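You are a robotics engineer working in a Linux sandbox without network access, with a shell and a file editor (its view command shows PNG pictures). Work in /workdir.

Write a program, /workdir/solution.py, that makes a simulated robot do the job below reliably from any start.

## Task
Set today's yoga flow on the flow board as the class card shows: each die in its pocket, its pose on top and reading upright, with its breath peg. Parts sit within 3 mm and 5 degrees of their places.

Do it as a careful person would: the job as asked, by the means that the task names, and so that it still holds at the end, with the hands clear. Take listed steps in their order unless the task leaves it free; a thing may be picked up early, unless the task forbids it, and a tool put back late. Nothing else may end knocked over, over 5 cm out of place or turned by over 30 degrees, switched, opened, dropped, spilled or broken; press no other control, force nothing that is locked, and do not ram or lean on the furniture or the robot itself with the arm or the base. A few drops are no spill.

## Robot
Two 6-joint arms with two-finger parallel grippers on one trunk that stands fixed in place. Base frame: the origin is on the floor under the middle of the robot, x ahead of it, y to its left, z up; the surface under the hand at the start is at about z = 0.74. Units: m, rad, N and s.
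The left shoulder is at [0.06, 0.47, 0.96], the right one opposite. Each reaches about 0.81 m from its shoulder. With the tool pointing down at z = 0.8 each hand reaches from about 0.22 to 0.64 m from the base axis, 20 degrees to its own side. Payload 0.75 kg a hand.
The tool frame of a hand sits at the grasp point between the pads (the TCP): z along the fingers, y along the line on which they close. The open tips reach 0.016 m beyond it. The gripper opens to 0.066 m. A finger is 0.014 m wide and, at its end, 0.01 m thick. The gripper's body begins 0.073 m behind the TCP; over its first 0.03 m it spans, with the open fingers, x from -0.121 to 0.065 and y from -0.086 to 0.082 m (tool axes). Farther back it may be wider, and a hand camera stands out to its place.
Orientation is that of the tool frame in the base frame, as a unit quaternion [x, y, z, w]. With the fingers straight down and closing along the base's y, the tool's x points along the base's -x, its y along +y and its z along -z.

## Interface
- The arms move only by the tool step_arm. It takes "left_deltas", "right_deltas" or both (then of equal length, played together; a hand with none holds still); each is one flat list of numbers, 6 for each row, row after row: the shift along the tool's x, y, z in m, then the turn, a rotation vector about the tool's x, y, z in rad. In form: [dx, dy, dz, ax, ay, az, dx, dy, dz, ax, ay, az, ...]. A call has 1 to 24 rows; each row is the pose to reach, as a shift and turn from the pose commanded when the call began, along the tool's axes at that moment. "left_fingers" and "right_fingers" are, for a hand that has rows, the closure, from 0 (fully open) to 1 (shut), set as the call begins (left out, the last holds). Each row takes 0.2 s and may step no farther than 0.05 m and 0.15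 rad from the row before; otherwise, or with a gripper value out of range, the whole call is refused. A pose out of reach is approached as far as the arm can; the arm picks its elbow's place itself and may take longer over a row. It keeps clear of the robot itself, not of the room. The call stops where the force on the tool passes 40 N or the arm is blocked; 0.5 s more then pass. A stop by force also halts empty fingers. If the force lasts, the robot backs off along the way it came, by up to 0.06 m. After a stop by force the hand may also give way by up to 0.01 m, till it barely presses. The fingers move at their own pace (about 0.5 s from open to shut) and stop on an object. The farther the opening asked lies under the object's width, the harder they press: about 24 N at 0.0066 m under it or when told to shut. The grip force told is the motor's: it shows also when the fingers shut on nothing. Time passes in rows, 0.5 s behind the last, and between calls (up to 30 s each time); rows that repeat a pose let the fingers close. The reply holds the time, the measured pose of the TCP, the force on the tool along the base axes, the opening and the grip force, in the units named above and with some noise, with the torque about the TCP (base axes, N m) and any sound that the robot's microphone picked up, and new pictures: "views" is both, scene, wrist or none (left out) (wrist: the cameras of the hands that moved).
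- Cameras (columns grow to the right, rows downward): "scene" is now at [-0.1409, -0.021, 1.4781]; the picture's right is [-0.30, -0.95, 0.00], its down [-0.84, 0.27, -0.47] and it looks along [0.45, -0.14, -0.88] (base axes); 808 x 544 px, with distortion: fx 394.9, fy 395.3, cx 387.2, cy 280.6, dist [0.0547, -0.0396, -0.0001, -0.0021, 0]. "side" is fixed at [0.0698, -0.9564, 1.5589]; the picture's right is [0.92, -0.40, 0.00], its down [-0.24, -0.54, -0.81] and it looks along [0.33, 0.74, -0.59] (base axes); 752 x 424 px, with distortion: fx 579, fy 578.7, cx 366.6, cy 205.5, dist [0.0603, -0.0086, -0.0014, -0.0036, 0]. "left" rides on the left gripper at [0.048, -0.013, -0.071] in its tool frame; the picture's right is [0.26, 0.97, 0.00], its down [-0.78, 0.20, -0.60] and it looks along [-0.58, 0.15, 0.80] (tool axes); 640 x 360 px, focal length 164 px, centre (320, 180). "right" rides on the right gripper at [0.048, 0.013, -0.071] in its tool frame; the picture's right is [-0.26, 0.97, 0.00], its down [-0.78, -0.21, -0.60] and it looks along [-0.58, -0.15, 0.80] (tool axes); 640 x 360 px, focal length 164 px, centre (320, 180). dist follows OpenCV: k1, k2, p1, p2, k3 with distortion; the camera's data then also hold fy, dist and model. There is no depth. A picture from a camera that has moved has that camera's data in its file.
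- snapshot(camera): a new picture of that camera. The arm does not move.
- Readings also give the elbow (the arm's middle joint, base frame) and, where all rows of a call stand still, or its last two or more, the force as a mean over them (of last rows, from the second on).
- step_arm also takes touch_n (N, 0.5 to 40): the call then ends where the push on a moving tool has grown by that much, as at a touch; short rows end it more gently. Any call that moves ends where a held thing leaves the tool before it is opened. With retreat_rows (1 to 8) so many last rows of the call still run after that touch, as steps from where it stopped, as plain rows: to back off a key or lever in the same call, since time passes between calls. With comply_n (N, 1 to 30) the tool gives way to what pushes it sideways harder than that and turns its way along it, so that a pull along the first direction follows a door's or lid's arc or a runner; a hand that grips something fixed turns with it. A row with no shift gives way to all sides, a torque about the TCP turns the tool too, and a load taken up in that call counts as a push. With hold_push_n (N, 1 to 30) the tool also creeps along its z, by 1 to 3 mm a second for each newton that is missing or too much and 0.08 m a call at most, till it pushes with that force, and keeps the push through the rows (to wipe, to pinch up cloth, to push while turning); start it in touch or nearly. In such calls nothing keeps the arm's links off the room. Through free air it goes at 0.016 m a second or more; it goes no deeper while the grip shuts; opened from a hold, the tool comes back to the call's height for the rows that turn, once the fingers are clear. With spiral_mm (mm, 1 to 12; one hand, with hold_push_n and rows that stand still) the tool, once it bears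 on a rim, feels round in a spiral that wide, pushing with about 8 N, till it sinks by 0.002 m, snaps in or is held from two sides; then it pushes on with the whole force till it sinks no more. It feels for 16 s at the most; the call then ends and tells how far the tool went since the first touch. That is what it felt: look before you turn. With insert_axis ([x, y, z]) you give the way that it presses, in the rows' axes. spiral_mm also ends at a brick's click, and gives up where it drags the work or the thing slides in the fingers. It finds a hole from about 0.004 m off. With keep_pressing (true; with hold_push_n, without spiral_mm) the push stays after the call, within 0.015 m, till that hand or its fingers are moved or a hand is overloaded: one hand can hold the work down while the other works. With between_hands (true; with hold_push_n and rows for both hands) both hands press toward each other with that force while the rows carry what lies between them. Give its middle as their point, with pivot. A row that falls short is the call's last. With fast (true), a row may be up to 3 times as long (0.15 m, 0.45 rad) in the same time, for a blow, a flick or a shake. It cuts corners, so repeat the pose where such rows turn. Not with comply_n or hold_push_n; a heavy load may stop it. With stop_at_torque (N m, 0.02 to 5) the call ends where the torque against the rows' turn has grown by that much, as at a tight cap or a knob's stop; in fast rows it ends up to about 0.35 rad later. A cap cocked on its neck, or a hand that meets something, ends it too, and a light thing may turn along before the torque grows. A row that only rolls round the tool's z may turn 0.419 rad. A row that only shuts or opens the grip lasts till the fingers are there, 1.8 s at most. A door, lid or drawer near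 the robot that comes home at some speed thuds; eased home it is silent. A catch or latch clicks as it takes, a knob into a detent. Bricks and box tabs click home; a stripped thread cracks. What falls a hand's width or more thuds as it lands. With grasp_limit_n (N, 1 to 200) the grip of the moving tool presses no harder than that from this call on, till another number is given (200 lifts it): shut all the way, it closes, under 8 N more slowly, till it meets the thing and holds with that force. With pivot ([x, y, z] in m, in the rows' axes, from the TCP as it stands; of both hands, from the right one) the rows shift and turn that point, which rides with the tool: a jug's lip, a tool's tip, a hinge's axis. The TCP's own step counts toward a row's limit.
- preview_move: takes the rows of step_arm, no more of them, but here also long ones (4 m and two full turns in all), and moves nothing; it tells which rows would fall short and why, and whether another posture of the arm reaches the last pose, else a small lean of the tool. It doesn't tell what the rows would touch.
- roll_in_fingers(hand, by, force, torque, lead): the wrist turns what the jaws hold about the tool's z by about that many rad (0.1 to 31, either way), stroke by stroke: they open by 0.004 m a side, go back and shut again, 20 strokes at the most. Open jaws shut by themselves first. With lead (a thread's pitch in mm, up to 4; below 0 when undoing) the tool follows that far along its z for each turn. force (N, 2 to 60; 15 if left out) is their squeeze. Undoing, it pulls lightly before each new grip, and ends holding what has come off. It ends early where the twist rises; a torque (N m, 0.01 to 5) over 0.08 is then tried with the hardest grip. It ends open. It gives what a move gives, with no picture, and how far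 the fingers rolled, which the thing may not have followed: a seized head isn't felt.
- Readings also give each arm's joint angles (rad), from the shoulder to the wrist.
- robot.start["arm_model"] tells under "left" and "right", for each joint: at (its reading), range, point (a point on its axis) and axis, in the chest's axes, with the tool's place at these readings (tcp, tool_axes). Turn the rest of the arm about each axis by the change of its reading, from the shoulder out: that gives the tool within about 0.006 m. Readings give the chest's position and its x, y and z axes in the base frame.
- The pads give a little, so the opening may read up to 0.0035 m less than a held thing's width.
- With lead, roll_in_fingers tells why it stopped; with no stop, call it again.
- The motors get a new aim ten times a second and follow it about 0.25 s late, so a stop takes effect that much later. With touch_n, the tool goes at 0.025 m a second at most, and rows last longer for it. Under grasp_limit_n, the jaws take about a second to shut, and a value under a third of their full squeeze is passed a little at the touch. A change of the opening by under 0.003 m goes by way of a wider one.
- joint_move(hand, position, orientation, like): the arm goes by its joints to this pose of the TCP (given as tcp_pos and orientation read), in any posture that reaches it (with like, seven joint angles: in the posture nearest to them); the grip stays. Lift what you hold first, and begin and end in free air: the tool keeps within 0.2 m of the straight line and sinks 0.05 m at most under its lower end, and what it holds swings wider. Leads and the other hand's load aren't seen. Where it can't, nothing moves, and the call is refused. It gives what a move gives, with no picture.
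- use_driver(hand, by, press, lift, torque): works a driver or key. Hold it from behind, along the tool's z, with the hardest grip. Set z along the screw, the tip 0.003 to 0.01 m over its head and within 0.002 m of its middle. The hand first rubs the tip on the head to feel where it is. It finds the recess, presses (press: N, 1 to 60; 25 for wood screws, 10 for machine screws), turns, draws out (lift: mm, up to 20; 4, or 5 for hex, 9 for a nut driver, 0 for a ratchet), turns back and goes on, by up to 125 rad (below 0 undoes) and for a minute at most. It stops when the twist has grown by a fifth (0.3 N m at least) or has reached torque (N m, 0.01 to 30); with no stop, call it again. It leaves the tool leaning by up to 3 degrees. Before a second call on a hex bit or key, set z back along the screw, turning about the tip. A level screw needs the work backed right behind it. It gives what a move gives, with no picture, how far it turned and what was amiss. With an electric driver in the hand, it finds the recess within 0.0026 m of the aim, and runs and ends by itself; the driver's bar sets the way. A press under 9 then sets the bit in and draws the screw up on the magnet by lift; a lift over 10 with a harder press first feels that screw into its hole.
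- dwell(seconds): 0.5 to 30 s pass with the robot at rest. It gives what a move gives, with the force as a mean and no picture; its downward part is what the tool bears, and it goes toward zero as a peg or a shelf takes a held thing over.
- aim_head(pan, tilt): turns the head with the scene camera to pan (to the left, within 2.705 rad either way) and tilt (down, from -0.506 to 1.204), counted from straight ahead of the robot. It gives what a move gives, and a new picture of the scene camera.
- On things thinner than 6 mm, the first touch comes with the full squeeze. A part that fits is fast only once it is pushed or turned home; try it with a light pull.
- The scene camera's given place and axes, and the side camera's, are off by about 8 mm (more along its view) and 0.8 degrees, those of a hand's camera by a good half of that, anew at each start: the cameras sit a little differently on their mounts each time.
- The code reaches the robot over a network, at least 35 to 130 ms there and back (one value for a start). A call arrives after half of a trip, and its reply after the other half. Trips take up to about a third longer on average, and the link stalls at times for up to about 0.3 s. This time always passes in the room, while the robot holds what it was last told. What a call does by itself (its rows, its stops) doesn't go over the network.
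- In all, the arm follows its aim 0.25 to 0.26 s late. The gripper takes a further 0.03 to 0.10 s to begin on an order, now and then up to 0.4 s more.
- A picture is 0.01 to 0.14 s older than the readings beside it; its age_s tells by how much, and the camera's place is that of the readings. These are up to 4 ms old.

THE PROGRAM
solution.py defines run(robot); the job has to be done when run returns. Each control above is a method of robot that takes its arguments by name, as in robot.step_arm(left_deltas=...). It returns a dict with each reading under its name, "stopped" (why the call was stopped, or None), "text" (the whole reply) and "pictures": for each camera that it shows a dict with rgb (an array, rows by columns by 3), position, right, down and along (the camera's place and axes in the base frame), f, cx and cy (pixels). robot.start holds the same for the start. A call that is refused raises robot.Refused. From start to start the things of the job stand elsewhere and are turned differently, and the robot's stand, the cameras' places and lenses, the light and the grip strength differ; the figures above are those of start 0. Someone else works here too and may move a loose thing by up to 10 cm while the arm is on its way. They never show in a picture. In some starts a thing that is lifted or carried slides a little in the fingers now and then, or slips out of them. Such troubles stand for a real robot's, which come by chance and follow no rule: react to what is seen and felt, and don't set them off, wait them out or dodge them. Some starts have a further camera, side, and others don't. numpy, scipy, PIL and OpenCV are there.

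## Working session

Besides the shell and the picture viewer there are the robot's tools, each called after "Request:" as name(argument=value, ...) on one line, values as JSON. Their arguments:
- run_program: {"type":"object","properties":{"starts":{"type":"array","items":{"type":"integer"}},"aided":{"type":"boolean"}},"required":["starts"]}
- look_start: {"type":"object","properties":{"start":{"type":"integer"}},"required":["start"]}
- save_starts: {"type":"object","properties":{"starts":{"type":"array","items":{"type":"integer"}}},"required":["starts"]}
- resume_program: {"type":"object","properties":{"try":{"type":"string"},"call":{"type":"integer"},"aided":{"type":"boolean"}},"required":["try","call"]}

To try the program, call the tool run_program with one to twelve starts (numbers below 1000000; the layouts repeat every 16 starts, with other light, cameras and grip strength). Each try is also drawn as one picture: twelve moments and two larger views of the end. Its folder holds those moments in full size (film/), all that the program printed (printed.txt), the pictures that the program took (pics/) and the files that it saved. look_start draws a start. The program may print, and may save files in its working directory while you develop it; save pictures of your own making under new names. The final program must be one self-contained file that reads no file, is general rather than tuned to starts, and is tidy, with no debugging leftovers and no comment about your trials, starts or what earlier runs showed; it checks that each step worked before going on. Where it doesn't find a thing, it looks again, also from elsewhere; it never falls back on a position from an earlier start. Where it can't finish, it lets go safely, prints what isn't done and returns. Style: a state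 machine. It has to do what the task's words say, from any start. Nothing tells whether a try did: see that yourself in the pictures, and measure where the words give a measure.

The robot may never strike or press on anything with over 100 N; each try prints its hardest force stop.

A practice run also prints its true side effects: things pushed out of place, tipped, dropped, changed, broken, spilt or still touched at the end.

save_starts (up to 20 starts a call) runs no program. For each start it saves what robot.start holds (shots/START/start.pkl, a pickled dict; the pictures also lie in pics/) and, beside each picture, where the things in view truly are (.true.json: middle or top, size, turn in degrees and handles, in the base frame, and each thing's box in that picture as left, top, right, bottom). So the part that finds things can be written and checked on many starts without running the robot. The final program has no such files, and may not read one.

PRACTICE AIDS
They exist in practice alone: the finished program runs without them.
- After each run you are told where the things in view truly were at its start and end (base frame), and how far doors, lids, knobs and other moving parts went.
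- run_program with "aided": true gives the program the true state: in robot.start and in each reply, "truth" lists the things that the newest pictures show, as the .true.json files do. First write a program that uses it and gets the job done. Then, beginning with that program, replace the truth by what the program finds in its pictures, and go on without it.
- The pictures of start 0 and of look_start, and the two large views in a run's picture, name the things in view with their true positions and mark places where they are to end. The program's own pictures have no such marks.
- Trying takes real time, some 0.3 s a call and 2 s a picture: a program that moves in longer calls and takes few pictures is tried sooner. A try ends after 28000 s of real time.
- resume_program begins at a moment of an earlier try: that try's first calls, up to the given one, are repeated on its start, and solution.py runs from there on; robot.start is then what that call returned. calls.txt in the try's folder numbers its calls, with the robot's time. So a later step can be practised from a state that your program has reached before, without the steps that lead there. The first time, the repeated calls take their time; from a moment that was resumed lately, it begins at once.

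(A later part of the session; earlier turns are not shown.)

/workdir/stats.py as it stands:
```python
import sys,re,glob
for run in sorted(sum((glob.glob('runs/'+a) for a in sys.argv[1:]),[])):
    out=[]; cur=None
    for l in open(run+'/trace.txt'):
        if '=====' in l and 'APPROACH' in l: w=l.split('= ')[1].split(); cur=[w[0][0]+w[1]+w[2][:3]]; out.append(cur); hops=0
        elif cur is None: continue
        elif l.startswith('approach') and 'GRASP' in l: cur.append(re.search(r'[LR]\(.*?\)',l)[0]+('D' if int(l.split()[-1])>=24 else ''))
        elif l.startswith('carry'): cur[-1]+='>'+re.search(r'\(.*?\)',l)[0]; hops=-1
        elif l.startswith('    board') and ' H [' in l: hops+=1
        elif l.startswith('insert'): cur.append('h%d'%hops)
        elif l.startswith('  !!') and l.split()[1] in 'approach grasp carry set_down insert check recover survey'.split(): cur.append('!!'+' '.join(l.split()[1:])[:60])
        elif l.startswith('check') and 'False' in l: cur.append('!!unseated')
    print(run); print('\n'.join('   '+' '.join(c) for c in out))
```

Request:
run_program(starts=[176,177,178,179,180,181,182,185,186,188,189,190], aided=true)

```text
start 176: the program ran to its end; ended at 738 s after 377 calls; force stops 0; side effects: none; picture: runs/025_start176/film.png
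truly, at the start (base frame, m): flow board middle [0.526, 0.035, 0.753], turned -88.0 degrees; green pose die middle [0.322, -0.107, 0.76], turned -56.0 degrees; purple pose die middle [0.3, -0.007, 0.76], turned 141.0 degrees; red pose die middle [0.372, 0.05, 0.76], turned -172.0 degrees; yellow pose die middle [0.315, 0.203, 0.76], turned 59.0 degrees; teal pose die middle [0.396, 0.185, 0.76], turned -21.0 degrees; black pose die middle [0.406, -0.091, 0.76], turned -14.0 degrees; blue breath peg middle [0.282, 0.084, 0.755], turned 177.0 degrees; orange breath peg middle [0.496, -0.279, 0.755], turned 26.0 degrees; orange breath peg middle [0.425, 0.133, 0.755], turned -14.0 degrees; blue breath peg middle [0.592, -0.233, 0.755], turned 12.0 degrees; blue breath peg middle [0.42, -0.028, 0.755], turned -143.0 degrees; orange breath peg middle [0.298, -0.295, 0.755], turned 177.0 degrees; peg holder middle [0.345, -0.2, 0.75], turned -90.0 degrees
truly, at the end (base frame, m): flow board middle [0.525, 0.034, 0.753], turned -88.0 degrees; green pose die middle [0.535, 0.205, 0.774], turned -88.0 degrees; purple pose die middle [0.537, 0.137, 0.774], turned -88.0 degrees; red pose die middle [0.54, 0.069, 0.774], turned -88.0 degrees; yellow pose die middle [0.542, 0.001, 0.774], turned -87.0 degrees; teal pose die middle [0.545, -0.067, 0.774], turned -88.0 degrees; black pose die middle [0.548, -0.135, 0.774], turned -88.0 degrees; blue breath peg middle [0.479, 0.203, 0.77], turned 158.0 degrees; orange breath peg middle [0.484, 0.067, 0.77], turned -37.0 degrees; orange breath peg middle [0.482, 0.135, 0.77], turned 164.0 degrees; blue breath peg middle [0.489, -0.069, 0.77], turned 29.0 degrees; blue breath peg middle [0.487, -0.001, 0.77], turned -179.0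 degrees; orange breath peg middle [0.492, -0.137, 0.77], turned 4.0 degrees; white petal middle [0.38, 0.551, 0.784], turned -90.0 degrees; white petal middle [0.38, 0.607, 0.784], turned -90.0 degrees; white petal middle [0.38, 0.495, 0.784], turned -90.0 degrees
CARRY: the left arm stopped: stopped in row 7 (left hand): the held thing left the tool; the commanded pose is now the measured one
The flow is set.
VERDICT ok
calls 377 t 737.8 real 960 cpu 105

start 177: the program ran to its end; ended at 750 s after 373 calls; force stops 0; side effects: none; picture: runs/025_start177/film.png
truly, at the start (base frame, m): flow board middle [0.585, 0.192, 0.753], turned -84.0 degrees; green pose die middle [0.389, 0.059, 0.76], turned -87.0 degrees; purple pose die middle [0.356, 0.176, 0.76], turned -154.0 degrees; red pose die middle [0.434, 0.147, 0.76], turned -158.0 degrees; yellow pose die middle [0.425, 0.366, 0.76], turned 151.0 degrees; teal pose die middle [0.402, 0.253, 0.76], turned -5.0 degrees; black pose die middle [0.447, 0.08, 0.76], turned 0.0 degrees; blue breath peg middle [0.305, 0.011, 0.755], turned -102.0 degrees; orange breath peg middle [0.384, -0.119, 0.755], turned 39.0 degrees; orange breath peg middle [0.633, -0.098, 0.755], turned 64.0 degrees; blue breath peg middle [0.544, -0.131, 0.755], turned 96.0 degrees; blue breath peg middle [0.45, 0.029, 0.755], turned -23.0 degrees; orange breath peg middle [0.336, 0.07, 0.755], turned -110.0 degrees; peg holder middle [0.395, -0.05, 0.75], turned -90.0 degrees
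truly, at the end (base frame, m): flow board middle [0.585, 0.192, 0.753], turned -84.0 degrees; green pose die middle [0.584, 0.363, 0.774], turned -84.0 degrees; purple pose die middle [0.59, 0.296, 0.774], turned -84.0 degrees; red pose die middle [0.597, 0.228, 0.774], turned -84.0 degrees; yellow pose die middle [0.605, 0.161, 0.774], turned -84.0 degrees; teal pose die middle [0.612, 0.093, 0.774], turned -84.0 degrees; black pose die middle [0.62, 0.025, 0.774], turned -84.0 degrees; blue breath peg middle [0.528, 0.357, 0.77], turned -65.0 degrees; orange breath peg middle [0.542, 0.222, 0.77], turned 126.0 degrees; orange breath peg middle [0.564, 0.019, 0.77], turned 80.0 degrees; blue breath peg middle [0.556, 0.087, 0.77], turned 35.0 degrees; blue breath peg middle [0.549, 0.154, 0.77], turned -6.0 degrees; orange breath peg middle [0.535, 0.289, 0.77], turned -103.0 degrees; white petal middle [0.43, 0.589, 0.784], turned -90.0 degrees; white petal middle [0.43, 0.645, 0.784], turned -90.0 degrees; white petal middle [0.43, 0.701, 0.784], turned -90.0 degrees
The flow is set.
VERDICT ok
calls 373 t 750.0 real 972 cpu 101

start 178: the program ran to its end; ended at 871 s after 429 calls; force stops 0; side effects: none; picture: runs/025_start178/film.png
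truly, at the start (base frame, m): flow board middle [0.578, 0.035, 0.753], turned -88.0 degrees; green pose die middle [0.364, -0.008, 0.76], turned -67.0 degrees; purple pose die middle [0.342, 0.267, 0.76], turned -160.0 degrees; red pose die middle [0.385, 0.063, 0.76], turned -155.0 degrees; yellow pose die middle [0.461, 0.266, 0.76], turned -68.0 degrees; teal pose die middle [0.321, 0.185, 0.76], turned -18.0 degrees; black pose die middle [0.436, -0.028, 0.76], turned 0.0 degrees; blue breath peg middle [0.523, -0.22, 0.755], turned -67.0 degrees; orange breath peg middle [0.46, -0.217, 0.755], turned 128.0 degrees; orange breath peg middle [0.312, 0.13, 0.755], turned -125.0 degrees; blue breath peg middle [0.42, -0.081, 0.755], turned -9.0 degrees; blue breath peg middle [0.469, 0.13, 0.755], turned -69.0 degrees; orange breath peg middle [0.349, -0.225, 0.755], turned 7.0 degrees; peg holder middle [0.395, -0.15, 0.75], turned -90.0 degrees; white petal middle [0.43, 0.489, 0.784], turned -90.0 degrees
truly, at the end (base frame, m): flow board middle [0.576, 0.035, 0.753], turned -88.0 degrees; green pose die middle [0.585, 0.206, 0.774], turned -88.0 degrees; purple pose die middle [0.587, 0.138, 0.774], turned -88.0 degrees; red pose die middle [0.591, 0.069, 0.774], turned -87.0 degrees; yellow pose die middle [0.594, 0.001, 0.774], turned -87.0 degrees; teal pose die middle [0.596, -0.066, 0.774], turned -88.0 degrees; black pose die middle [0.599, -0.134, 0.774], turned -88.0 degrees; blue breath peg middle [0.54, -0.069, 0.77], turned -111.0 degrees; orange breath peg middle [0.535, 0.067, 0.77], turned 41.0 degrees; orange breath peg middle [0.532, 0.135, 0.77], turned -162.0 degrees; blue breath peg middle [0.537, -0.001, 0.77], turned -54.0 degrees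; blue breath peg middle [0.529, 0.203, 0.77], turned -129.0 degrees; orange breath peg middle [0.543, -0.137, 0.77], turned 138.0 degrees; white petal middle [0.43, 0.545, 0.784], turned -90.0 degrees; white petal middle [0.43, 0.601, 0.784], turned -90.0 degrees; white petal middle [0.43, 0.489, 0.784], turned -90.0 degrees
GRASP: the teal die is not in the fingers
GRASP: the right arm stopped: stopped in row 5 (right hand): the held thing left the tool; the commanded pose is now the measured one
The flow is set.
VERDICT ok
calls 429 t 871.1 real 1095 cpu 109

start 179: the program ran to its end; ended at 737 s after 370 calls; force stops 0; side effects: none; picture: runs/025_start179/film.png
truly, at the start (base frame, m): flow board middle [0.581, 0.088, 0.753], turned -92.0 degrees; green pose die middle [0.376, 0.001, 0.76], turned -119.0 degrees; purple pose die middle [0.426, 0.274, 0.76], turned -83.0 degrees; red pose die middle [0.468, 0.138, 0.76], turned 179.0 degrees; yellow pose die middle [0.39, 0.349, 0.76], turned -14.0 degrees; teal pose die middle [0.331, 0.195, 0.76], turned 8.0 degrees; black pose die middle [0.388, 0.08, 0.76], turned 29.0 degrees; blue breath peg middle [0.374, -0.182, 0.755], turned -31.0 degrees; orange breath peg middle [0.296, 0.245, 0.755], turned -164.0 degrees; orange breath peg middle [0.319, -0.001, 0.755], turned -118.0 degrees; blue breath peg middle [0.364, 0.138, 0.755], turned -114.0 degrees; blue breath peg middle [0.317, 0.14, 0.755], turned -165.0 degrees; orange breath peg middle [0.543, -0.183, 0.755], turned -160.0 degrees; peg holder middle [0.395, -0.1, 0.75], turned -90.0 degrees; white petal middle [0.43, 0.539, 0.784], turned -90.0 degrees
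truly, at the end (base frame, m): flow board middle [0.581, 0.088, 0.753], turned -92.0 degrees; green pose die middle [0.603, 0.257, 0.774], turned -92.0 degrees; purple pose die middle [0.6, 0.189, 0.774], turned -92.0 degrees; red pose die middle [0.598, 0.121, 0.774], turned -93.0 degrees; yellow pose die middle [0.595, 0.053, 0.774], turned -92.0 degrees; teal pose die middle [0.593, -0.014, 0.774], turned -92.0 degrees; black pose die middle [0.59, -0.083, 0.774], turned -92.0 degrees; blue breath peg middle [0.537, -0.013, 0.77], turned -128.0 degrees; orange breath peg middle [0.542, 0.123, 0.77], turned -58.0 degrees; orange breath peg middle [0.545, 0.191, 0.77], turned -95.0 degrees; blue breath peg middle [0.547, 0.259, 0.77], turned -34.0 degrees; blue breath peg middle [0.539, 0.056, 0.77], turned 88.0 degrees; orange breath peg middle [0.534, -0.08, 0.77], turned 152.0 degrees; white petal middle [0.43, 0.539, 0.784], turned -90.0 degrees; white petal middle [0.43, 0.595, 0.784], turned -90.0 degrees; white petal middle [0.43, 0.651, 0.784], turned -90.0 degrees
GRASP: the fingers missed the blue peg
The flow is set.
VERDICT ok
calls 370 t 736.6 real 940 cpu 108

start 180: the program ran to its end; ended at 882 s after 413 calls; force stops 0; side effects: none; picture: runs/025_start180/film.png
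truly, at the start (base frame, m): flow board middle [0.614, 0.211, 0.753], turned 93.0 degrees; green pose die middle [0.378, 0.05, 0.76], turned -58.0 degrees; purple pose die middle [0.361, 0.361, 0.76], turned -171.0 degrees; red pose die middle [0.434, 0.194, 0.76], turned 169.0 degrees; yellow pose die middle [0.45, 0.281, 0.76], turned 47.0 degrees; teal pose die middle [0.465, 0.358, 0.76], turned 9.0 degrees; black pose die middle [0.489, 0.037, 0.76], turned 0.0 degrees; blue breath peg middle [0.499, -0.087, 0.755], turned -171.0 degrees; orange breath peg middle [0.332, -0.121, 0.755], turned -180.0 degrees; orange breath peg middle [0.311, 0.004, 0.755], turned 76.0 degrees; blue breath peg middle [0.496, -0.131, 0.755], turned -50.0 degrees; blue breath peg middle [0.562, -0.077, 0.755], turned -72.0 degrees; orange breath peg middle [0.494, 0.205, 0.755], turned -7.0 degrees; white petal middle [0.43, 0.589, 0.784], turned -90.0 degrees; peg holder middle [0.395, -0.05, 0.75], turned -90.0 degrees; white petal middle [0.515, 0.617, 0.784], turned -90.0 degrees
truly, at the end (base frame, m): flow board middle [0.615, 0.211, 0.753], turned 93.0 degrees; green pose die middle [0.607, 0.04, 0.774], turned 94.0 degrees; purple pose die middle [0.604, 0.108, 0.774], turned 93.0 degrees; red pose die middle [0.6, 0.175, 0.774], turned 93.0 degrees; yellow pose die middle [0.597, 0.244, 0.774], turned 93.0 degrees; teal pose die middle [0.594, 0.311, 0.774], turned 93.0 degrees; black pose die middle [0.59, 0.379, 0.774], turned 93.0 degrees; blue breath peg middle [0.653, 0.247, 0.77], turned 180.0 degrees; orange breath peg middle [0.656, 0.179, 0.77], turned -130.0 degrees; orange breath peg middle [0.66, 0.111, 0.77], turned 46.0 degrees; blue breath peg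 middle [0.664, 0.043, 0.77], turned -152.0 degrees; blue breath peg middle [0.649, 0.315, 0.77], turned 58.0 degrees; orange breath peg middle [0.646, 0.382, 0.77], turned 24.0 degrees; white petal middle [0.43, 0.589, 0.784], turned -90.0 degrees; white petal middle [0.43, 0.645, 0.784], turned -90.0 degrees; white petal middle [0.43, 0.701, 0.784], turned -90.0 degrees
GRASP: the left arm stopped: stopped in row 4 (left hand): the held thing left the tool; the commanded pose is now the measured one
The flow is set.
VERDICT ok
calls 413 t 881.6 real 1155 cpu 159

start 181: the program ran to its end; ended at 985 s after 476 calls; force stops 0; side effects: none; picture: runs/025_start181/film.png
truly, at the start (base frame, m): flow board middle [0.538, -0.067, 0.753], turned 98.0 degrees; green pose die middle [0.326, -0.091, 0.76], turned -85.0 degrees; purple pose die middle [0.472, 0.225, 0.76], turned -72.0 degrees; red pose die middle [0.377, 0.091, 0.76], turned 166.0 degrees; yellow pose die middle [0.397, 0.183, 0.76], turned 67.0 degrees; teal pose die middle [0.284, 0.156, 0.76], turned 14.0 degrees; black pose die middle [0.37, -0.028, 0.76], turned 0.0 degrees; blue breath peg middle [0.295, 0.087, 0.755], turned 11.0 degrees; orange breath peg middle [0.34, -0.295, 0.755], turned 1.0 degrees; orange breath peg middle [0.41, -0.107, 0.755], turned -45.0 degrees; blue breath peg middle [0.264, -0.088, 0.755], turned 17.0 degrees; blue breath peg middle [0.302, -0.279, 0.755], turned 41.0 degrees; orange breath peg middle [0.301, -0.042, 0.755], turned -174.0 degrees; peg holder middle [0.345, -0.2, 0.75], turned -90.0 degrees
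truly, at the end (base frame, m): flow board middle [0.538, -0.067, 0.753], turned 98.0 degrees; green pose die middle [0.546, -0.237, 0.774], turned 98.0 degrees; purple pose die middle [0.535, -0.17, 0.774], turned 98.0 degrees; red pose die middle [0.526, -0.104, 0.774], turned 98.0 degrees; yellow pose die middle [0.517, -0.036, 0.774], turned 98.0 degrees; teal pose die middle [0.507, 0.031, 0.774], turned 99.0 degrees; black pose die middle [0.498, 0.099, 0.774], turned 98.0 degrees; blue breath peg middle [0.563, 0.039, 0.77], turned -112.0 degrees; orange breath peg middle [0.591, -0.163, 0.77], turned -87.0 degrees; orange breath peg middle [0.582, -0.095, 0.77], turned -126.0 degrees; blue breath peg middle [0.601, -0.23, 0.77], turned -125.0 degrees; blue breath peg middle [0.573, -0.028, 0.77], turned -69.0 degrees; orange breath peg middle [0.554, 0.107, 0.77], turned -94.0 degrees; white petal middle [0.38, 0.551, 0.784], turned -90.0 degrees; white petal middle [0.38, 0.495, 0.784], turned -90.0 degrees; white petal middle [0.38, 0.607, 0.784], turned -90.0 degrees
CARRY: the left arm stopped: stopped in row 8 (left hand): the held thing left the tool; the commanded pose is now the measured one
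GRASP: the right arm stopped: stopped in row 5 (right hand): the held thing left the tool; the commanded pose is now the measured one
APPROACH: the orange peg is not where it was
APPROACH: the orange peg is not where it was
The flow is set.
VERDICT ok
calls 476 t 985.1 real 1244 cpu 147

start 182: the program ran to its end; ended at 726 s after 363 calls; force stops 0; side effects: none; picture: runs/025_start182/film.png
truly, at the start (base frame, m): flow board middle [0.529, 0.206, 0.753], turned -86.0 degrees; green pose die middle [0.34, 0.009, 0.76], turned -89.0 degrees; purple pose die middle [0.365, 0.369, 0.76], turned 170.0 degrees; red pose die middle [0.402, 0.112, 0.76], turned -167.0 degrees; yellow pose die middle [0.279, 0.304, 0.76], turned -161.0 degrees; teal pose die middle [0.287, 0.184, 0.76], turned -7.0 degrees; black pose die middle [0.4, 0.049, 0.76], turned 7.0 degrees; blue breath peg middle [0.342, 0.06, 0.755], turned 151.0 degrees; orange breath peg middle [0.302, 0.125, 0.755], turned 41.0 degrees; orange breath peg middle [0.394, -0.159, 0.749], turned -35.0 degrees; blue breath peg middle [0.372, 0.168, 0.755], turned -177.0 degrees; blue breath peg middle [0.289, 0.032, 0.755], turned -168.0 degrees; orange breath peg middle [0.445, -0.045, 0.755], turned -116.0 degrees; peg holder middle [0.459, -0.134, 0.75], turned -124.0 degrees
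truly, at the end (base frame, m): flow board middle [0.529, 0.206, 0.753], turned -86.0 degrees; green pose die middle [0.535, 0.377, 0.774], turned -86.0 degrees; purple pose die middle [0.539, 0.309, 0.774], turned -87.0 degrees; red pose die middle [0.544, 0.241, 0.774], turned -87.0 degrees; yellow pose die middle [0.548, 0.173, 0.774], turned -86.0 degrees; teal pose die middle [0.552, 0.105, 0.774], turned -86.0 degrees; black pose die middle [0.556, 0.037, 0.774], turned -86.0 degrees; blue breath peg middle [0.479, 0.374, 0.77], turned -152.0 degrees; orange breath peg middle [0.483, 0.306, 0.77], turned -117.0 degrees; orange breath peg middle [0.5, 0.034, 0.77], turned 163.0 degrees; blue breath peg middle [0.496, 0.102, 0.77], turned -32.0 degrees; blue breath peg middle [0.491, 0.17, 0.77], turned -170.0 degrees; orange breath peg middle [0.488, 0.238, 0.77], turned -13.0 degrees; white petal middle [0.38, 0.539, 0.784], turned -90.0 degrees; white petal middle [0.38, 0.595, 0.784], turned -90.0 degrees; white petal middle [0.38, 0.651, 0.784], turned -90.0 degrees
The flow is set.
VERDICT ok
calls 363 t 725.7 real 975 cpu 105

start 185: the program ran to its end; ended at 809 s after 406 calls; force stops 0; side effects: none; picture: runs/025_start185/film.png
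truly, at the start (base frame, m): flow board middle [0.575, 0.169, 0.753], turned -96.0 degrees; green pose die middle [0.34, 0.07, 0.76], turned -84.0 degrees; purple pose die middle [0.322, 0.429, 0.76], turned -71.0 degrees; red pose die middle [0.421, 0.17, 0.76], turned -157.0 degrees; yellow pose die middle [0.328, 0.166, 0.76], turned -47.0 degrees; teal pose die middle [0.339, 0.298, 0.76], turned 22.0 degrees; black pose die middle [0.417, 0.064, 0.76], turned -20.0 degrees; blue breath peg middle [0.298, -0.092, 0.755], turned 97.0 degrees; orange breath peg middle [0.354, 0.02, 0.755], turned 134.0 degrees; orange breath peg middle [0.482, -0.128, 0.755], turned -139.0 degrees; blue breath peg middle [0.384, -0.148, 0.755], turned -159.0 degrees; blue breath peg middle [0.367, -0.125, 0.749], turned 0.0 degrees; orange breath peg middle [0.297, 0.017, 0.755], turned -29.0 degrees; peg holder middle [0.395, -0.05, 0.75], turned -90.0 degrees
truly, at the end (base frame, m): flow board middle [0.575, 0.169, 0.753], turned -96.0 degrees; green pose die middle [0.608, 0.337, 0.774], turned -96.0 degrees; purple pose die middle [0.601, 0.27, 0.774], turned -96.0 degrees; red pose die middle [0.594, 0.202, 0.774], turned -96.0 degrees; yellow pose die middle [0.587, 0.134, 0.774], turned -95.0 degrees; teal pose die middle [0.581, 0.066, 0.774], turned -95.0 degrees; black pose die middle [0.574, -0.002, 0.774], turned -96.0 degrees; blue breath peg middle [0.552, 0.342, 0.77], turned -144.0 degrees; orange breath peg middle [0.546, 0.275, 0.77], turned 38.0 degrees; orange breath peg middle [0.518, 0.004, 0.77], turned 153.0 degrees; blue breath peg middle [0.525, 0.072, 0.77], turned -81.0 degrees; blue breath peg middle [0.532, 0.14, 0.77], turned -168.0 degrees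; orange breath peg middle [0.538, 0.207, 0.77], turned 91.0 degrees; white petal middle [0.43, 0.589, 0.784], turned -90.0 degrees; white petal middle [0.43, 0.645, 0.784], turned -90.0 degrees; white petal middle [0.43, 0.701, 0.784], turned -90.0 degrees
APPROACH: the red die is not where it was
APPROACH: no way to grip the blue peg
The flow is set.
VERDICT ok
calls 406 t 808.8 real 1048 cpu 131

start 186: the program ran to its end; ended at 732 s after 363 calls; force stops 0; side effects: none; picture: runs/025_start186/film.png
truly, at the start (base frame, m): flow board middle [0.586, 0.095, 0.753], turned -95.0 degrees; green pose die middle [0.369, -0.015, 0.76], turned -95.0 degrees; purple pose die middle [0.32, 0.076, 0.76], turned 11.0 degrees; red pose die middle [0.397, 0.062, 0.76], turned -148.0 degrees; yellow pose die middle [0.391, 0.295, 0.76], turned -74.0 degrees; teal pose die middle [0.333, 0.187, 0.76], turned -29.0 degrees; black pose die middle [0.433, -0.013, 0.76], turned -25.0 degrees; blue breath peg middle [0.465, -0.236, 0.755], turned 170.0 degrees; orange breath peg middle [0.434, 0.154, 0.755], turned -21.0 degrees; orange breath peg middle [0.356, -0.19, 0.749], turned -180.0 degrees; blue breath peg middle [0.451, 0.053, 0.755], turned -167.0 degrees; blue breath peg middle [0.316, -0.067, 0.755], turned 16.0 degrees; orange breath peg middle [0.381, 0.133, 0.755], turned 19.0 degrees; peg holder middle [0.409, -0.119, 0.75], turned -90.0 degrees
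truly, at the end (base frame, m): flow board middle [0.586, 0.095, 0.753], turned -95.0 degrees; green pose die middle [0.616, 0.263, 0.774], turned -95.0 degrees; purple pose die middle [0.611, 0.195, 0.774], turned -95.0 degrees; red pose die middle [0.605, 0.128, 0.774], turned -95.0 degrees; yellow pose die middle [0.598, 0.06, 0.774], turned -95.0 degrees; teal pose die middle [0.594, -0.008, 0.774], turned -95.0 degrees; black pose die middle [0.588, -0.075, 0.774], turned -95.0 degrees; blue breath peg middle [0.537, -0.003, 0.77], turned 91.0 degrees; orange breath peg middle [0.554, 0.2, 0.77], turned 113.0 degrees; orange breath peg middle [0.532, -0.071, 0.77], turned -96.0 degrees; blue breath peg middle [0.543, 0.065, 0.77], turned -93.0 degrees; blue breath peg middle [0.561, 0.268, 0.77], turned 63.0 degrees; orange breath peg middle [0.549, 0.132, 0.77], turned 153.0 degrees; white petal middle [0.43, 0.545, 0.784], turned -90.0 degrees; white petal middle [0.43, 0.601, 0.784], turned -90.0 degrees; white petal middle [0.43, 0.489, 0.784], turned -90.0 degrees
The flow is set.
VERDICT ok
calls 363 t 732.2 real 962 cpu 90

start 188: the program ran to its end; ended at 733 s after 381 calls; force stops 0; side effects: none; picture: runs/025_start188/film.png
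truly, at the start (base frame, m): flow board middle [0.597, 0.189, 0.753], turned -88.0 degrees; green pose die middle [0.329, 0.068, 0.76], turned -57.0 degrees; purple pose die middle [0.401, 0.426, 0.76], turned -158.0 degrees; red pose die middle [0.468, 0.138, 0.76], turned 178.0 degrees; yellow pose die middle [0.48, 0.326, 0.76], turned -23.0 degrees; teal pose die middle [0.396, 0.226, 0.76], turned -28.0 degrees; black pose die middle [0.406, 0.105, 0.76], turned 0.0 degrees; blue breath peg middle [0.506, -0.104, 0.755], turned 69.0 degrees; orange breath peg middle [0.45, -0.135, 0.755], turned 0.0 degrees; orange breath peg middle [0.402, -0.135, 0.755], turned -115.0 degrees; blue breath peg middle [0.493, 0.0, 0.755], turned 162.0 degrees; blue breath peg middle [0.467, 0.074, 0.755], turned -107.0 degrees; orange breath peg middle [0.329, 0.236, 0.755], turned -153.0 degrees; peg holder middle [0.395, -0.05, 0.75], turned -90.0 degrees
truly, at the end (base frame, m): flow board middle [0.597, 0.189, 0.753], turned -88.0 degrees; green pose die middle [0.606, 0.36, 0.774], turned -87.0 degrees; purple pose die middle [0.608, 0.291, 0.774], turned -88.0 degrees; red pose die middle [0.611, 0.224, 0.774], turned -88.0 degrees; yellow pose die middle [0.614, 0.156, 0.774], turned -87.0 degrees; teal pose die middle [0.617, 0.088, 0.774], turned -88.0 degrees; black pose die middle [0.619, 0.02, 0.774], turned -87.0 degrees; blue breath peg middle [0.561, 0.085, 0.77], turned 105.0 degrees; orange breath peg middle [0.564, 0.018, 0.77], turned -114.0 degrees; orange breath peg middle [0.556, 0.222, 0.77], turned -43.0 degrees; blue breath peg middle [0.558, 0.153, 0.77], turned -176.0 degrees; blue breath peg middle [0.55, 0.357, 0.77], turned -67.0 degrees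; orange breath peg middle [0.553, 0.289, 0.77], turned 173.0 degrees; white petal middle [0.429, 0.589, 0.784], turned -90.0 degrees; white petal middle [0.429, 0.645, 0.784], turned -90.0 degrees; white petal middle [0.429, 0.701, 0.784], turned -90.0 degrees
The flow is set.
VERDICT ok
calls 381 t 732.6 real 963 cpu 94

start 189: the program ran to its end; ended at 698 s after 356 calls; force stops 0; side effects: none; picture: runs/025_start189/film.png
truly, at the start (base frame, m): flow board middle [0.587, 0.199, 0.753], turned -80.0 degrees; green pose die middle [0.333, 0.191, 0.76], turned -88.0 degrees; purple pose die middle [0.369, 0.364, 0.76], turned -45.0 degrees; red pose die middle [0.423, 0.205, 0.76], turned -145.0 degrees; yellow pose die middle [0.428, 0.284, 0.76], turned -62.0 degrees; teal pose die middle [0.322, 0.266, 0.76], turned -9.0 degrees; black pose die middle [0.44, 0.108, 0.76], turned -7.0 degrees; blue breath peg middle [0.44, 0.033, 0.755], turned 92.0 degrees; orange breath peg middle [0.516, -0.052, 0.755], turned 178.0 degrees; orange breath peg middle [0.307, 0.104, 0.755], turned 94.0 degrees; blue breath peg middle [0.371, 0.046, 0.755], turned -30.0 degrees; blue breath peg middle [0.638, -0.059, 0.755], turned 105.0 degrees; orange breath peg middle [0.384, -0.128, 0.755], turned -131.0 degrees; peg holder middle [0.395, -0.05, 0.75], turned -90.0 degrees; white petal middle [0.43, 0.589, 0.784], turned -90.0 degrees; white petal middle [0.515, 0.617, 0.784], turned -90.0 degrees
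truly, at the end (base frame, m): flow board middle [0.587, 0.199, 0.753], turned -80.0 degrees; green pose die middle [0.572, 0.369, 0.774], turned -80.0 degrees; purple pose die middle [0.585, 0.302, 0.774], turned -80.0 degrees; red pose die middle [0.597, 0.235, 0.774], turned -80.0 degrees; yellow pose die middle [0.609, 0.168, 0.774], turned -79.0 degrees; teal pose die middle [0.621, 0.101, 0.774], turned -80.0 degrees; black pose die middle [0.633, 0.035, 0.774], turned -79.0 degrees; blue breath peg middle [0.554, 0.159, 0.77], turned 170.0 degrees; orange breath peg middle [0.578, 0.025, 0.77], turned -179.0 degrees; orange breath peg middle [0.53, 0.292, 0.77], turned -98.0 degrees; blue breath peg middle [0.518, 0.359, 0.77], turned 48.0 degrees; blue breath peg middle [0.566, 0.091, 0.77], turned 160.0 degrees; orange breath peg middle [0.542, 0.225, 0.77], turned -66.0 degrees; white petal middle [0.43, 0.589, 0.784], turned -90.0 degrees; white petal middle [0.43, 0.645, 0.784], turned -90.0 degrees; white petal middle [0.43, 0.701, 0.784], turned -90.0 degrees
APPROACH: the yellow die is not where it was
The flow is set.
VERDICT ok
calls 356 t 698.4 real 873 cpu 97

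start 190: the program ran to its end; ended at 727 s after 368 calls; force stops 0; side effects: none; picture: runs/025_start190/film.png
truly, at the start (base frame, m): flow board middle [0.515, 0.01, 0.753], turned -90.0 degrees; green pose die middle [0.321, -0.076, 0.76], turned -109.0 degrees; purple pose die middle [0.285, 0.013, 0.76], turned -97.0 degrees; red pose die middle [0.348, 0.04, 0.76], turned -161.0 degrees; yellow pose die middle [0.367, 0.174, 0.76], turned -87.0 degrees; teal pose die middle [0.296, 0.149, 0.76], turned -1.0 degrees; black pose die middle [0.397, -0.084, 0.76], turned -26.0 degrees; blue breath peg middle [0.504, -0.263, 0.755], turned 134.0 degrees; orange breath peg middle [0.315, -0.15, 0.755], turned 47.0 degrees; orange breath peg middle [0.414, 0.059, 0.755], turned -97.0 degrees; blue breath peg middle [0.331, -0.278, 0.755], turned -111.0 degrees; blue breath peg middle [0.263, -0.09, 0.755], turned 54.0 degrees; orange breath peg middle [0.625, 0.092, 0.755], turned 174.0 degrees; peg holder middle [0.345, -0.2, 0.75], turned -90.0 degrees; white petal middle [0.38, 0.439, 0.784], turned -90.0 degrees
truly, at the end (base frame, m): flow board middle [0.515, 0.01, 0.753], turned -90.0 degrees; green pose die middle [0.531, 0.18, 0.774], turned -90.0 degrees; purple pose die middle [0.531, 0.112, 0.774], turned -90.0 degrees; red pose die middle [0.531, 0.044, 0.774], turned -90.0 degrees; yellow pose die middle [0.531, -0.024, 0.774], turned -90.0 degrees; teal pose die middle [0.531, -0.092, 0.774], turned -90.0 degrees; black pose die middle [0.531, -0.16, 0.774], turned -90.0 degrees; blue breath peg middle [0.475, -0.092, 0.77], turned -168.0 degrees; orange breath peg middle [0.475, -0.16, 0.77], turned 93.0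 degrees; orange breath peg middle [0.475, 0.112, 0.77], turned -132.0 degrees; blue breath peg middle [0.475, -0.024, 0.77], turned 112.0 degrees; blue breath peg middle [0.475, 0.18, 0.77], turned -154.0 degrees; orange breath peg middle [0.475, 0.044, 0.77], turned -132.0 degrees; white petal middle [0.38, 0.551, 0.784], turned -90.0 degrees; white petal middle [0.38, 0.607, 0.784], turned -90.0 degrees; white petal middle [0.38, 0.495, 0.784], turned -90.0 degrees
The flow is set.
VERDICT ok
calls 368 t 727.0 real 898 cpu 105
```

View /workdir/runs/025_start181/film.png

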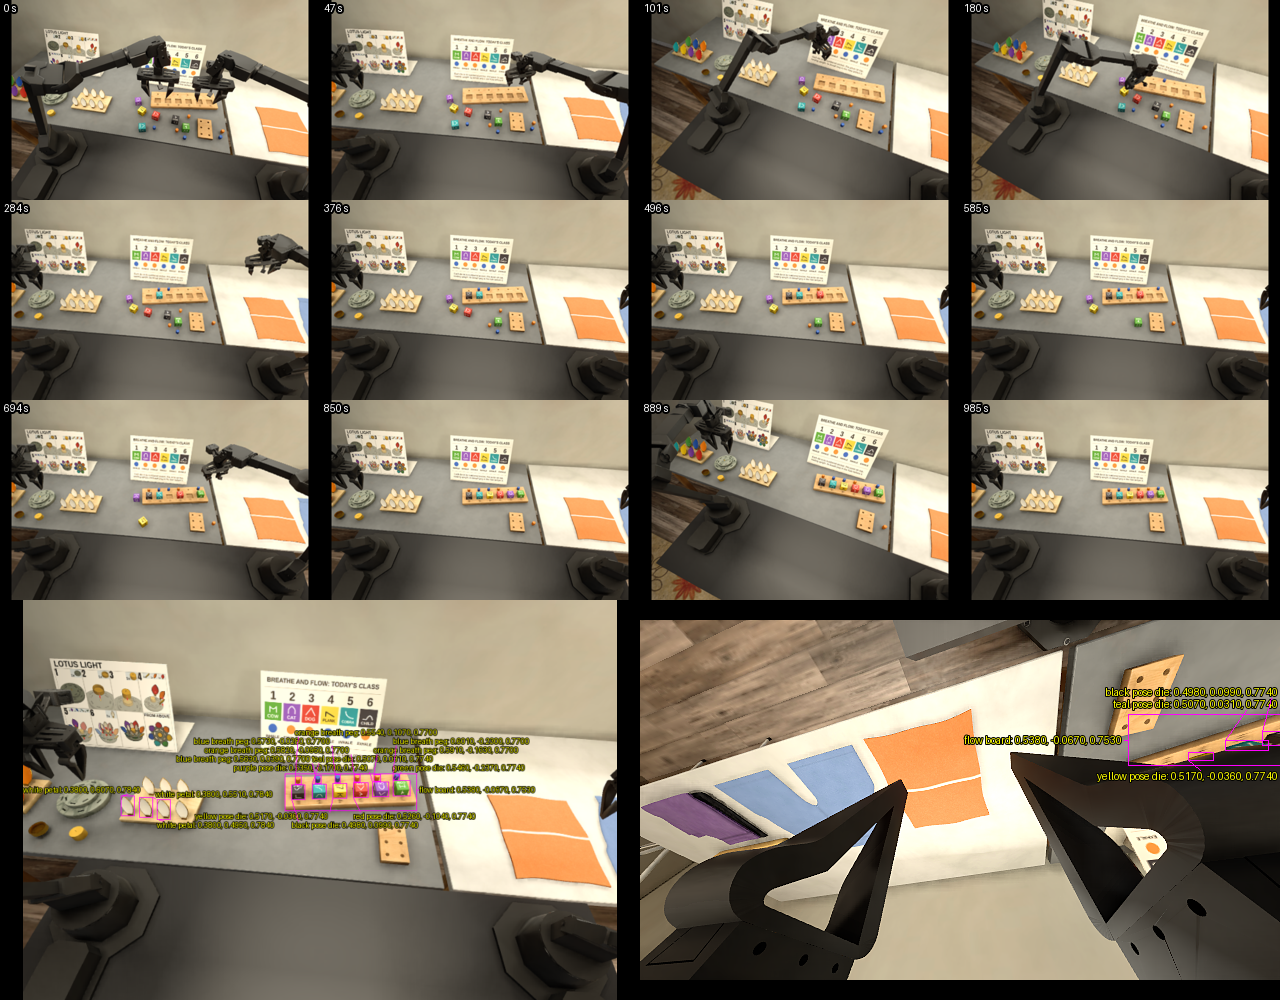

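```bash
cd /workdir && python3 stats.py '025_*' | grep -n "!!\|h[3-9]\|runs" | cut -c1-260
```

```text
1:runs/025_start176
5:   h6ora R(160,30)>(-12,29) h3
6:   h4blu L(-25,30)>(-57,30) h1
7:   p1gre L(-56,15)>(-90,15) L(0,45)>(14,-30) L(-76,0) !!carry #175 the left arm stopped: stopped in row 7 (left hand !!carry #175 the left arm stopped: stopped in row 7 (left hand
10:   h3ora R(111,30)>(47,30) h1
14:   h5blu R(-10,30)>(2,30) h1
15:runs/025_start177
23:   h3ora L(-72,30)>(21,31) h2
24:   h6ora R(5,40)>(21,39) h5
26:   h4blu L(-11,30)>(6,27) h1
27:   h5blu R(95,55)>(36,56) h1
28:runs/025_start178
29:   h5blu R(76,30)>(31,29) h3
31:   p5tea L(-108,-30)>(0,45) R(-88,15) !!grasp #97 the teal die is not in the fingers !!grasp #97 the teal die is not in the fingers
33:   h6ora R(-67,30)>(61,30) h1
36:   h4blu R(91,30)>(46,29) h1
40:   h3ora R(125,50)>(31,50) h1
41:   p5tea R(77,15) !!grasp #383 the right arm stopped: stopped in row 5 (right ha !!grasp #383 the right arm stopped: stopped in row 5 (right ha
43:runs/025_start179
44:   h4blu L(47,30) !!grasp #32 the fingers missed the blue peg !!grasp #32 the fingers missed the blue peg
49:   h3ora L(-111,30)>(-2,28) h2
54:   h5blu R(139,30)>(41,30) h1
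55:   h6ora R(74,30)>(26,29) h1
56:   h4blu L(101,-35)>(11,55) h1
57:runs/025_start180
58:   h3ora L(-74,30)>(-27,28) h1
61:   p6bla L(-85,30) !!grasp #107 the left arm stopped: stopped in row 4 (left hand !!grasp #107 the left arm stopped: stopped in row 4 (left hand
64:   h6ora L(-28,15)>(2,17) h1
66:   h5blu R(9,30)>(44,30) L(-90,15)>(2,15) h1
67:   h4blu R(76,30)>(45,30) L(-14,15)>(1,15) h1
71:runs/025_start181
72:   h4blu R(150,30)>(38,29) h1
73:   h5blu L(83,30)>(-36,28) h1
76:   h3ora R(119,30)>(37,29) h1
79:   h6ora L(-69,15)>(7,16) h1
81:   p2pur L(-71,15) !!carry #300 the left arm stopped: stopped in row 8 (left hand !!carry #300 the left arm stopped: stopped in row 8 (left hand
83:   p2pur L(-86,15)>(-29,15) L(-120,-30)>(-15,45) R(75,15) !!grasp #376 the right arm stopped: stopped in row 5 (right ha !!grasp #376 the right arm stopped: stopped in row 5 (right ha
85:   h2ora !!approach #406 the orange peg is not where it was !!approach #406 the orange peg is not where it was
86:   h2ora !!approach #413 the orange peg is not where it was !!approach #413 the orange peg is not where it was
88:runs/025_start182
95:   h5blu L(-141,30)>(3,29) h1
96:   h3ora L(-84,30)>(18,29) h1
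97:   h4blu L(-24,15)>(-26,15) h1
100:   h6ora R(55,15)>(44,16) L(44,50)>(-161,-40) h2
101:runs/025_start185
104:   p3red !!approach #81 the red die is not where it was !!approach #81 the red die is not where it was
108:   h1blu L(-95,30)>(24,29) h3
109:   h3ora L(-112,30)>(9,30) h1
111:   h6ora R(90,30)>(24,30) h1
113:   h5blu !!approach #331 no way to grip the blue peg !!approach #331 no way to grip the blue peg
114:   h5blu L(-51,40)>(24,40) h3
115:   h4blu R(-89,30)>(30,31) L(-150,50)>(-155,-40) h1
116:runs/025_start186
122:   h1blu L(-25,30)>(25,29) h3
124:   h5blu R(121,30)>(40,30) h1
125:   h3ora L(-138,30)>(-4,32) h2
126:   h4blu L(-95,30)>(-19,32) h1
128:   h6ora R(89,50)>(160,-39) h1
129:runs/025_start188
137:   h6ora R(146,40)>(32,39) h1
138:   h3ora L(-55,30)>(17,28) h3
140:   h4blu L(-21,30)>(2,29) h1
141:   h5blu R(3,30)>(60,29) L(10,30)>(-13,31) h2
142:runs/025_start189
147:   p4yel !!approach #154 the yellow die is not where it was !!approach #154 the yellow die is not where it was
151:   h6ora L(-23,40)>(-19,39) h1
152:   h3ora L(-55,30)>(10,28) h1
154:   h4blu L(-85,30)>(-4,27) h1
155:   h5blu R(40,40)>(30,39) L(-84,30)>(-19,29) h1
156:runs/025_start190
162:   h5blu R(-56,30)>(0,29) h1
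163:   h4blu R(154,30)>(15,27) h1
165:   h6ora R(-90,40)>(-44,40) h1
168:   h3ora L(-70,30)>(-14,29) h1
```

```bash
cd /workdir && cat moved.py; for s in 179 181 185 189; do echo == $s; python3 moved.py runs/025_start$s 2>&1 | tail -22 | cut -c1-170; done; grep -B8 -A6 "!! approach #406" runs/025_start181/trace.txt | cut -c1-160;  grep -A16 "!! approach #413" runs/025_start181/trace.txt | cut -c1-160
```

```text
# list when things moved (aided runs): python3 moved.py RUN
import sys,numpy as np
from runlog import load
L=load(sys.argv[1]); known=[]
for n,name,k,r in L:
    if isinstance(r,str) or not r.get('truth'): continue
    out=[]
    for t in r['truth']:
        c=np.array(t['centre'])
        if not any(a==t['name'] and np.linalg.norm(b-c)<.004 for a,b in known):
            known.append((t['name'],c))
            if n>3 and c[2]<.785: out.append('%s%s t%d'%(t['name'][:9],(c*1e3).round().astype(int),t.get('tilt',0)))
    if out: print(n,name,' '.join(out))
== 179
163 step_arm orange br[543 123 771] t5
180 step_arm teal pose[ 314 -182  767] t30
181 step_arm teal pose[ 306 -167  760] t0
201 step_arm teal pose[593 -15 783] t1
202 step_arm teal pose[592 -15 776] t1
221 step_arm black pos[322 127 764] t14
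222 step_arm black pos[322 127 760] t0
239 step_arm black pos[590 -83 780] t0
240 step_arm black pos[590 -83 774] t0
258 step_arm green pos[447  86 764] t15
259 step_arm green pos[447  85 760] t0
276 step_arm green pos[603 257 779] t0
277 step_arm green pos[603 257 774] t1
295 step_arm purple po[600 189 780] t0
296 step_arm purple po[600 189 774] t0
316 step_arm blue brea[537 -12 780] t1
317 step_arm blue brea[537 -13 773] t3
337 step_arm orange br[535 -80 780] t1
338 step_arm orange br[534 -80 772] t1
352 step_arm blue brea[342  58 750] t90
360 step_arm blue brea[539  56 777] t0
361 step_arm blue brea[539  56 771] t0
== 181
201 step_arm red pose [283  49 765] t20
202 step_arm red pose [293  51 760] t0
219 step_arm red pose [ 526 -104  780] t2
220 step_arm red pose [ 526 -104  775] t2
241 step_arm blue brea[ 601 -230  776] t1
242 step_arm blue brea[ 601 -230  771] t1
262 step_arm orange br[553 107 774] t1
265 step_arm orange br[554 107 770] t0
284 step_arm green pos[ 545 -238  781] t1
285 step_arm green pos[ 546 -238  777] t0
300 step_arm purple po[489 181 760] t90
315 step_arm yellow po[308 113 760] t1
333 step_arm yellow po[517 -35 784] t0
334 step_arm yellow po[517 -36 778] t0
335 step_arm yellow po[517 -36 774] t0
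352 step_arm purple po[338  46 760] t90
364 step_arm purple po[394 -83 764] t15
365 step_arm purple po[394 -83 760] t0
395 step_arm purple po[ 535 -171  779] t1
396 step_arm purple po[ 536 -170  774] t1
466 step_arm orange br[ 591 -163  777] t1
467 step_arm orange br[ 591 -163  771] t1
== 185
190 step_arm blue brea[559 342 782] t3
193 step_arm blue brea[552 342 776] t2
194 step_arm blue brea[552 342 771] t2
214 step_arm orange br[538 207 775] t1
215 step_arm orange br[538 207 771] t1
233 step_arm black pos[335  79 760] t91
246 step_arm black pos[336  77 764] t14
264 step_arm black pos[574  -2 780] t1
265 step_arm black pos[574  -2 774] t1
285 step_arm orange br[518   5 780] t1
286 step_arm orange br[518   5 772] t2
304 step_arm yellow po[413  84 760] t0
318 step_arm yellow po[588 134 784] t1
319 step_arm yellow po[587 134 776] t1
349 step_arm blue brea[528  68 781] t0
357 step_arm blue brea[525  71 780] t5
358 step_arm blue brea[526  72 774] t5
361 step_arm blue brea[525  72 770] t0
378 step_arm blue brea[356  80 750] t89
396 step_arm blue brea[531 140 780] t0
397 step_arm blue brea[532 140 775] t0
399 step_arm blue brea[532 140 770] t0
== 189
144 step_arm teal pose[621 102 774] t0
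153 step_arm yellow po[368 274 760] t0
155 step_arm yellow po[348 271 760] t0
168 step_arm red pose [453 114 765] t15
169 step_arm red pose [454 115 760] t0
182 step_arm red pose [596 236 780] t1
183 step_arm red pose [597 235 774] t1
202 step_arm blue brea[518 359 780] t1
203 step_arm blue brea[518 359 771] t1
224 step_arm orange br[529 292 776] t1
225 step_arm orange br[530 292 771] t1
244 step_arm orange br[579  24 780] t1
245 step_arm orange br[579  24 773] t4
266 step_arm orange br[544 226 781] t1
267 step_arm orange br[542 225 771] t2
287 step_arm yellow po[609 168 778] t1
288 step_arm yellow po[609 168 774] t1
308 step_arm blue brea[555 158 780] t2
309 step_arm blue brea[554 158 773] t3
328 step_arm blue brea[458  73 756] t0
346 step_arm blue brea[566  91 775] t1
347 step_arm blue brea[566  91 771] t1
    board #397 0.71/145 loc [-0.1 -0.8  0.4] off [-0.4  0.   0.4] [-0.1 -0.4 -0.3] F [1.2, 0.2, 6.0] H [ 4.3 -0.1 11.9] d [ 0.5  0.4 -0.4] [-0.1  0.8  0.5] s0.8
insert #399 t=841 ->CHECK 
    locate #400 [-0.9 -0.2 -0.3] [ 0.2 -0.3 -0.2]
    board #400 0.77/203 loc [-0.4 -0.9 -0.1] off [-0.6 -0.2  0.2] [ 0.  -0.1 -0.1] F [-0.7, -0.7, -2.2] s0.89
check #400 t=841 ->SURVEY True
survey #404 t=850 ->CHOOSE ora board [539.3 -64.1] 97.9 spots 9
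choose #404 t=850 ->APPROACH =========== hole 2 orange at [ 347.7 -297.9  751.1]
  !! locate #406 the orange peg is not where it was
  !! approach #406 the orange peg is not where it was
  !! approach #406 the orange peg is not where it was
recover #408 t=861 ->SURVEY 
survey #411 t=866 ->CHOOSE ora board [539.3 -64.1] 97.9 spots 9
choose #411 t=866 ->APPROACH =========== hole 2 orange at [ 347.6 -297.6  750.9]
  !! locate #413 the orange peg is not where it was
  !! approach #413 the orange peg is not where it was
  !! approach #413 the orange peg is not where it was
  !! approach #413 the orange peg is not where it was
  !! approach #413 the orange peg is not where it was
recover #415 t=878 ->SURVEY 
survey #418 t=884 ->CHOOSE  board [539.3 -64.1] 97.9 spots 9
choose #418 t=884 ->SEARCH =========== hole 2 orange at [ 347.6 -297.6  750.9]
search #455 t=946 ->CHOOSE 
choose #455 t=946 ->APPROACH =========== hole 2 orange at [ 342.7 -292.5  760.8]
    locate #457 [-1.5  0.4  0.5] [  0.   0.  10.]
approach #457 t=951 ->GRASP R(111,15)@[ 341 -292  774] hold 0
      glide #458 lag [-0.1  0.4  1.1] z 775.4
      glide #460 lag [-2.   0.1 -0.1] z 823.7
    held #461 H [  4.3   0.   10. ]  s0.73
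grasp #461 t=957 ->CARRY w 16.8
    held #463 H [  4.3   0.1  10.6] d [-0.1  0.   0.6] [-0.2  1.1  0.1] s0.63
carry #463 t=963 ->INSERT R(22,16)@[ 594 -159  787]
    board #463 0.68/240 loc [ 0.   1.2  0.6] off [  0.1   0.6  50.1] [-0.1  0.8  0. ] F [0.1, -0.3, 1.3] s0.63
      glide #464 lag [ 0.2 -0.2 -0.9] z 806.2
    board #465 0.66/183 loc [ 0.3  1.3  0.6] off [ 0.  -0.3 18.1] [ 0.1  0.1 -0. ] F [0.3, -0.1, 0.3] H [ 4.4 -0.  10.6] d [ 0.1 -0.1 -0.1] [-0.  -1.4  0. ] s0.
```

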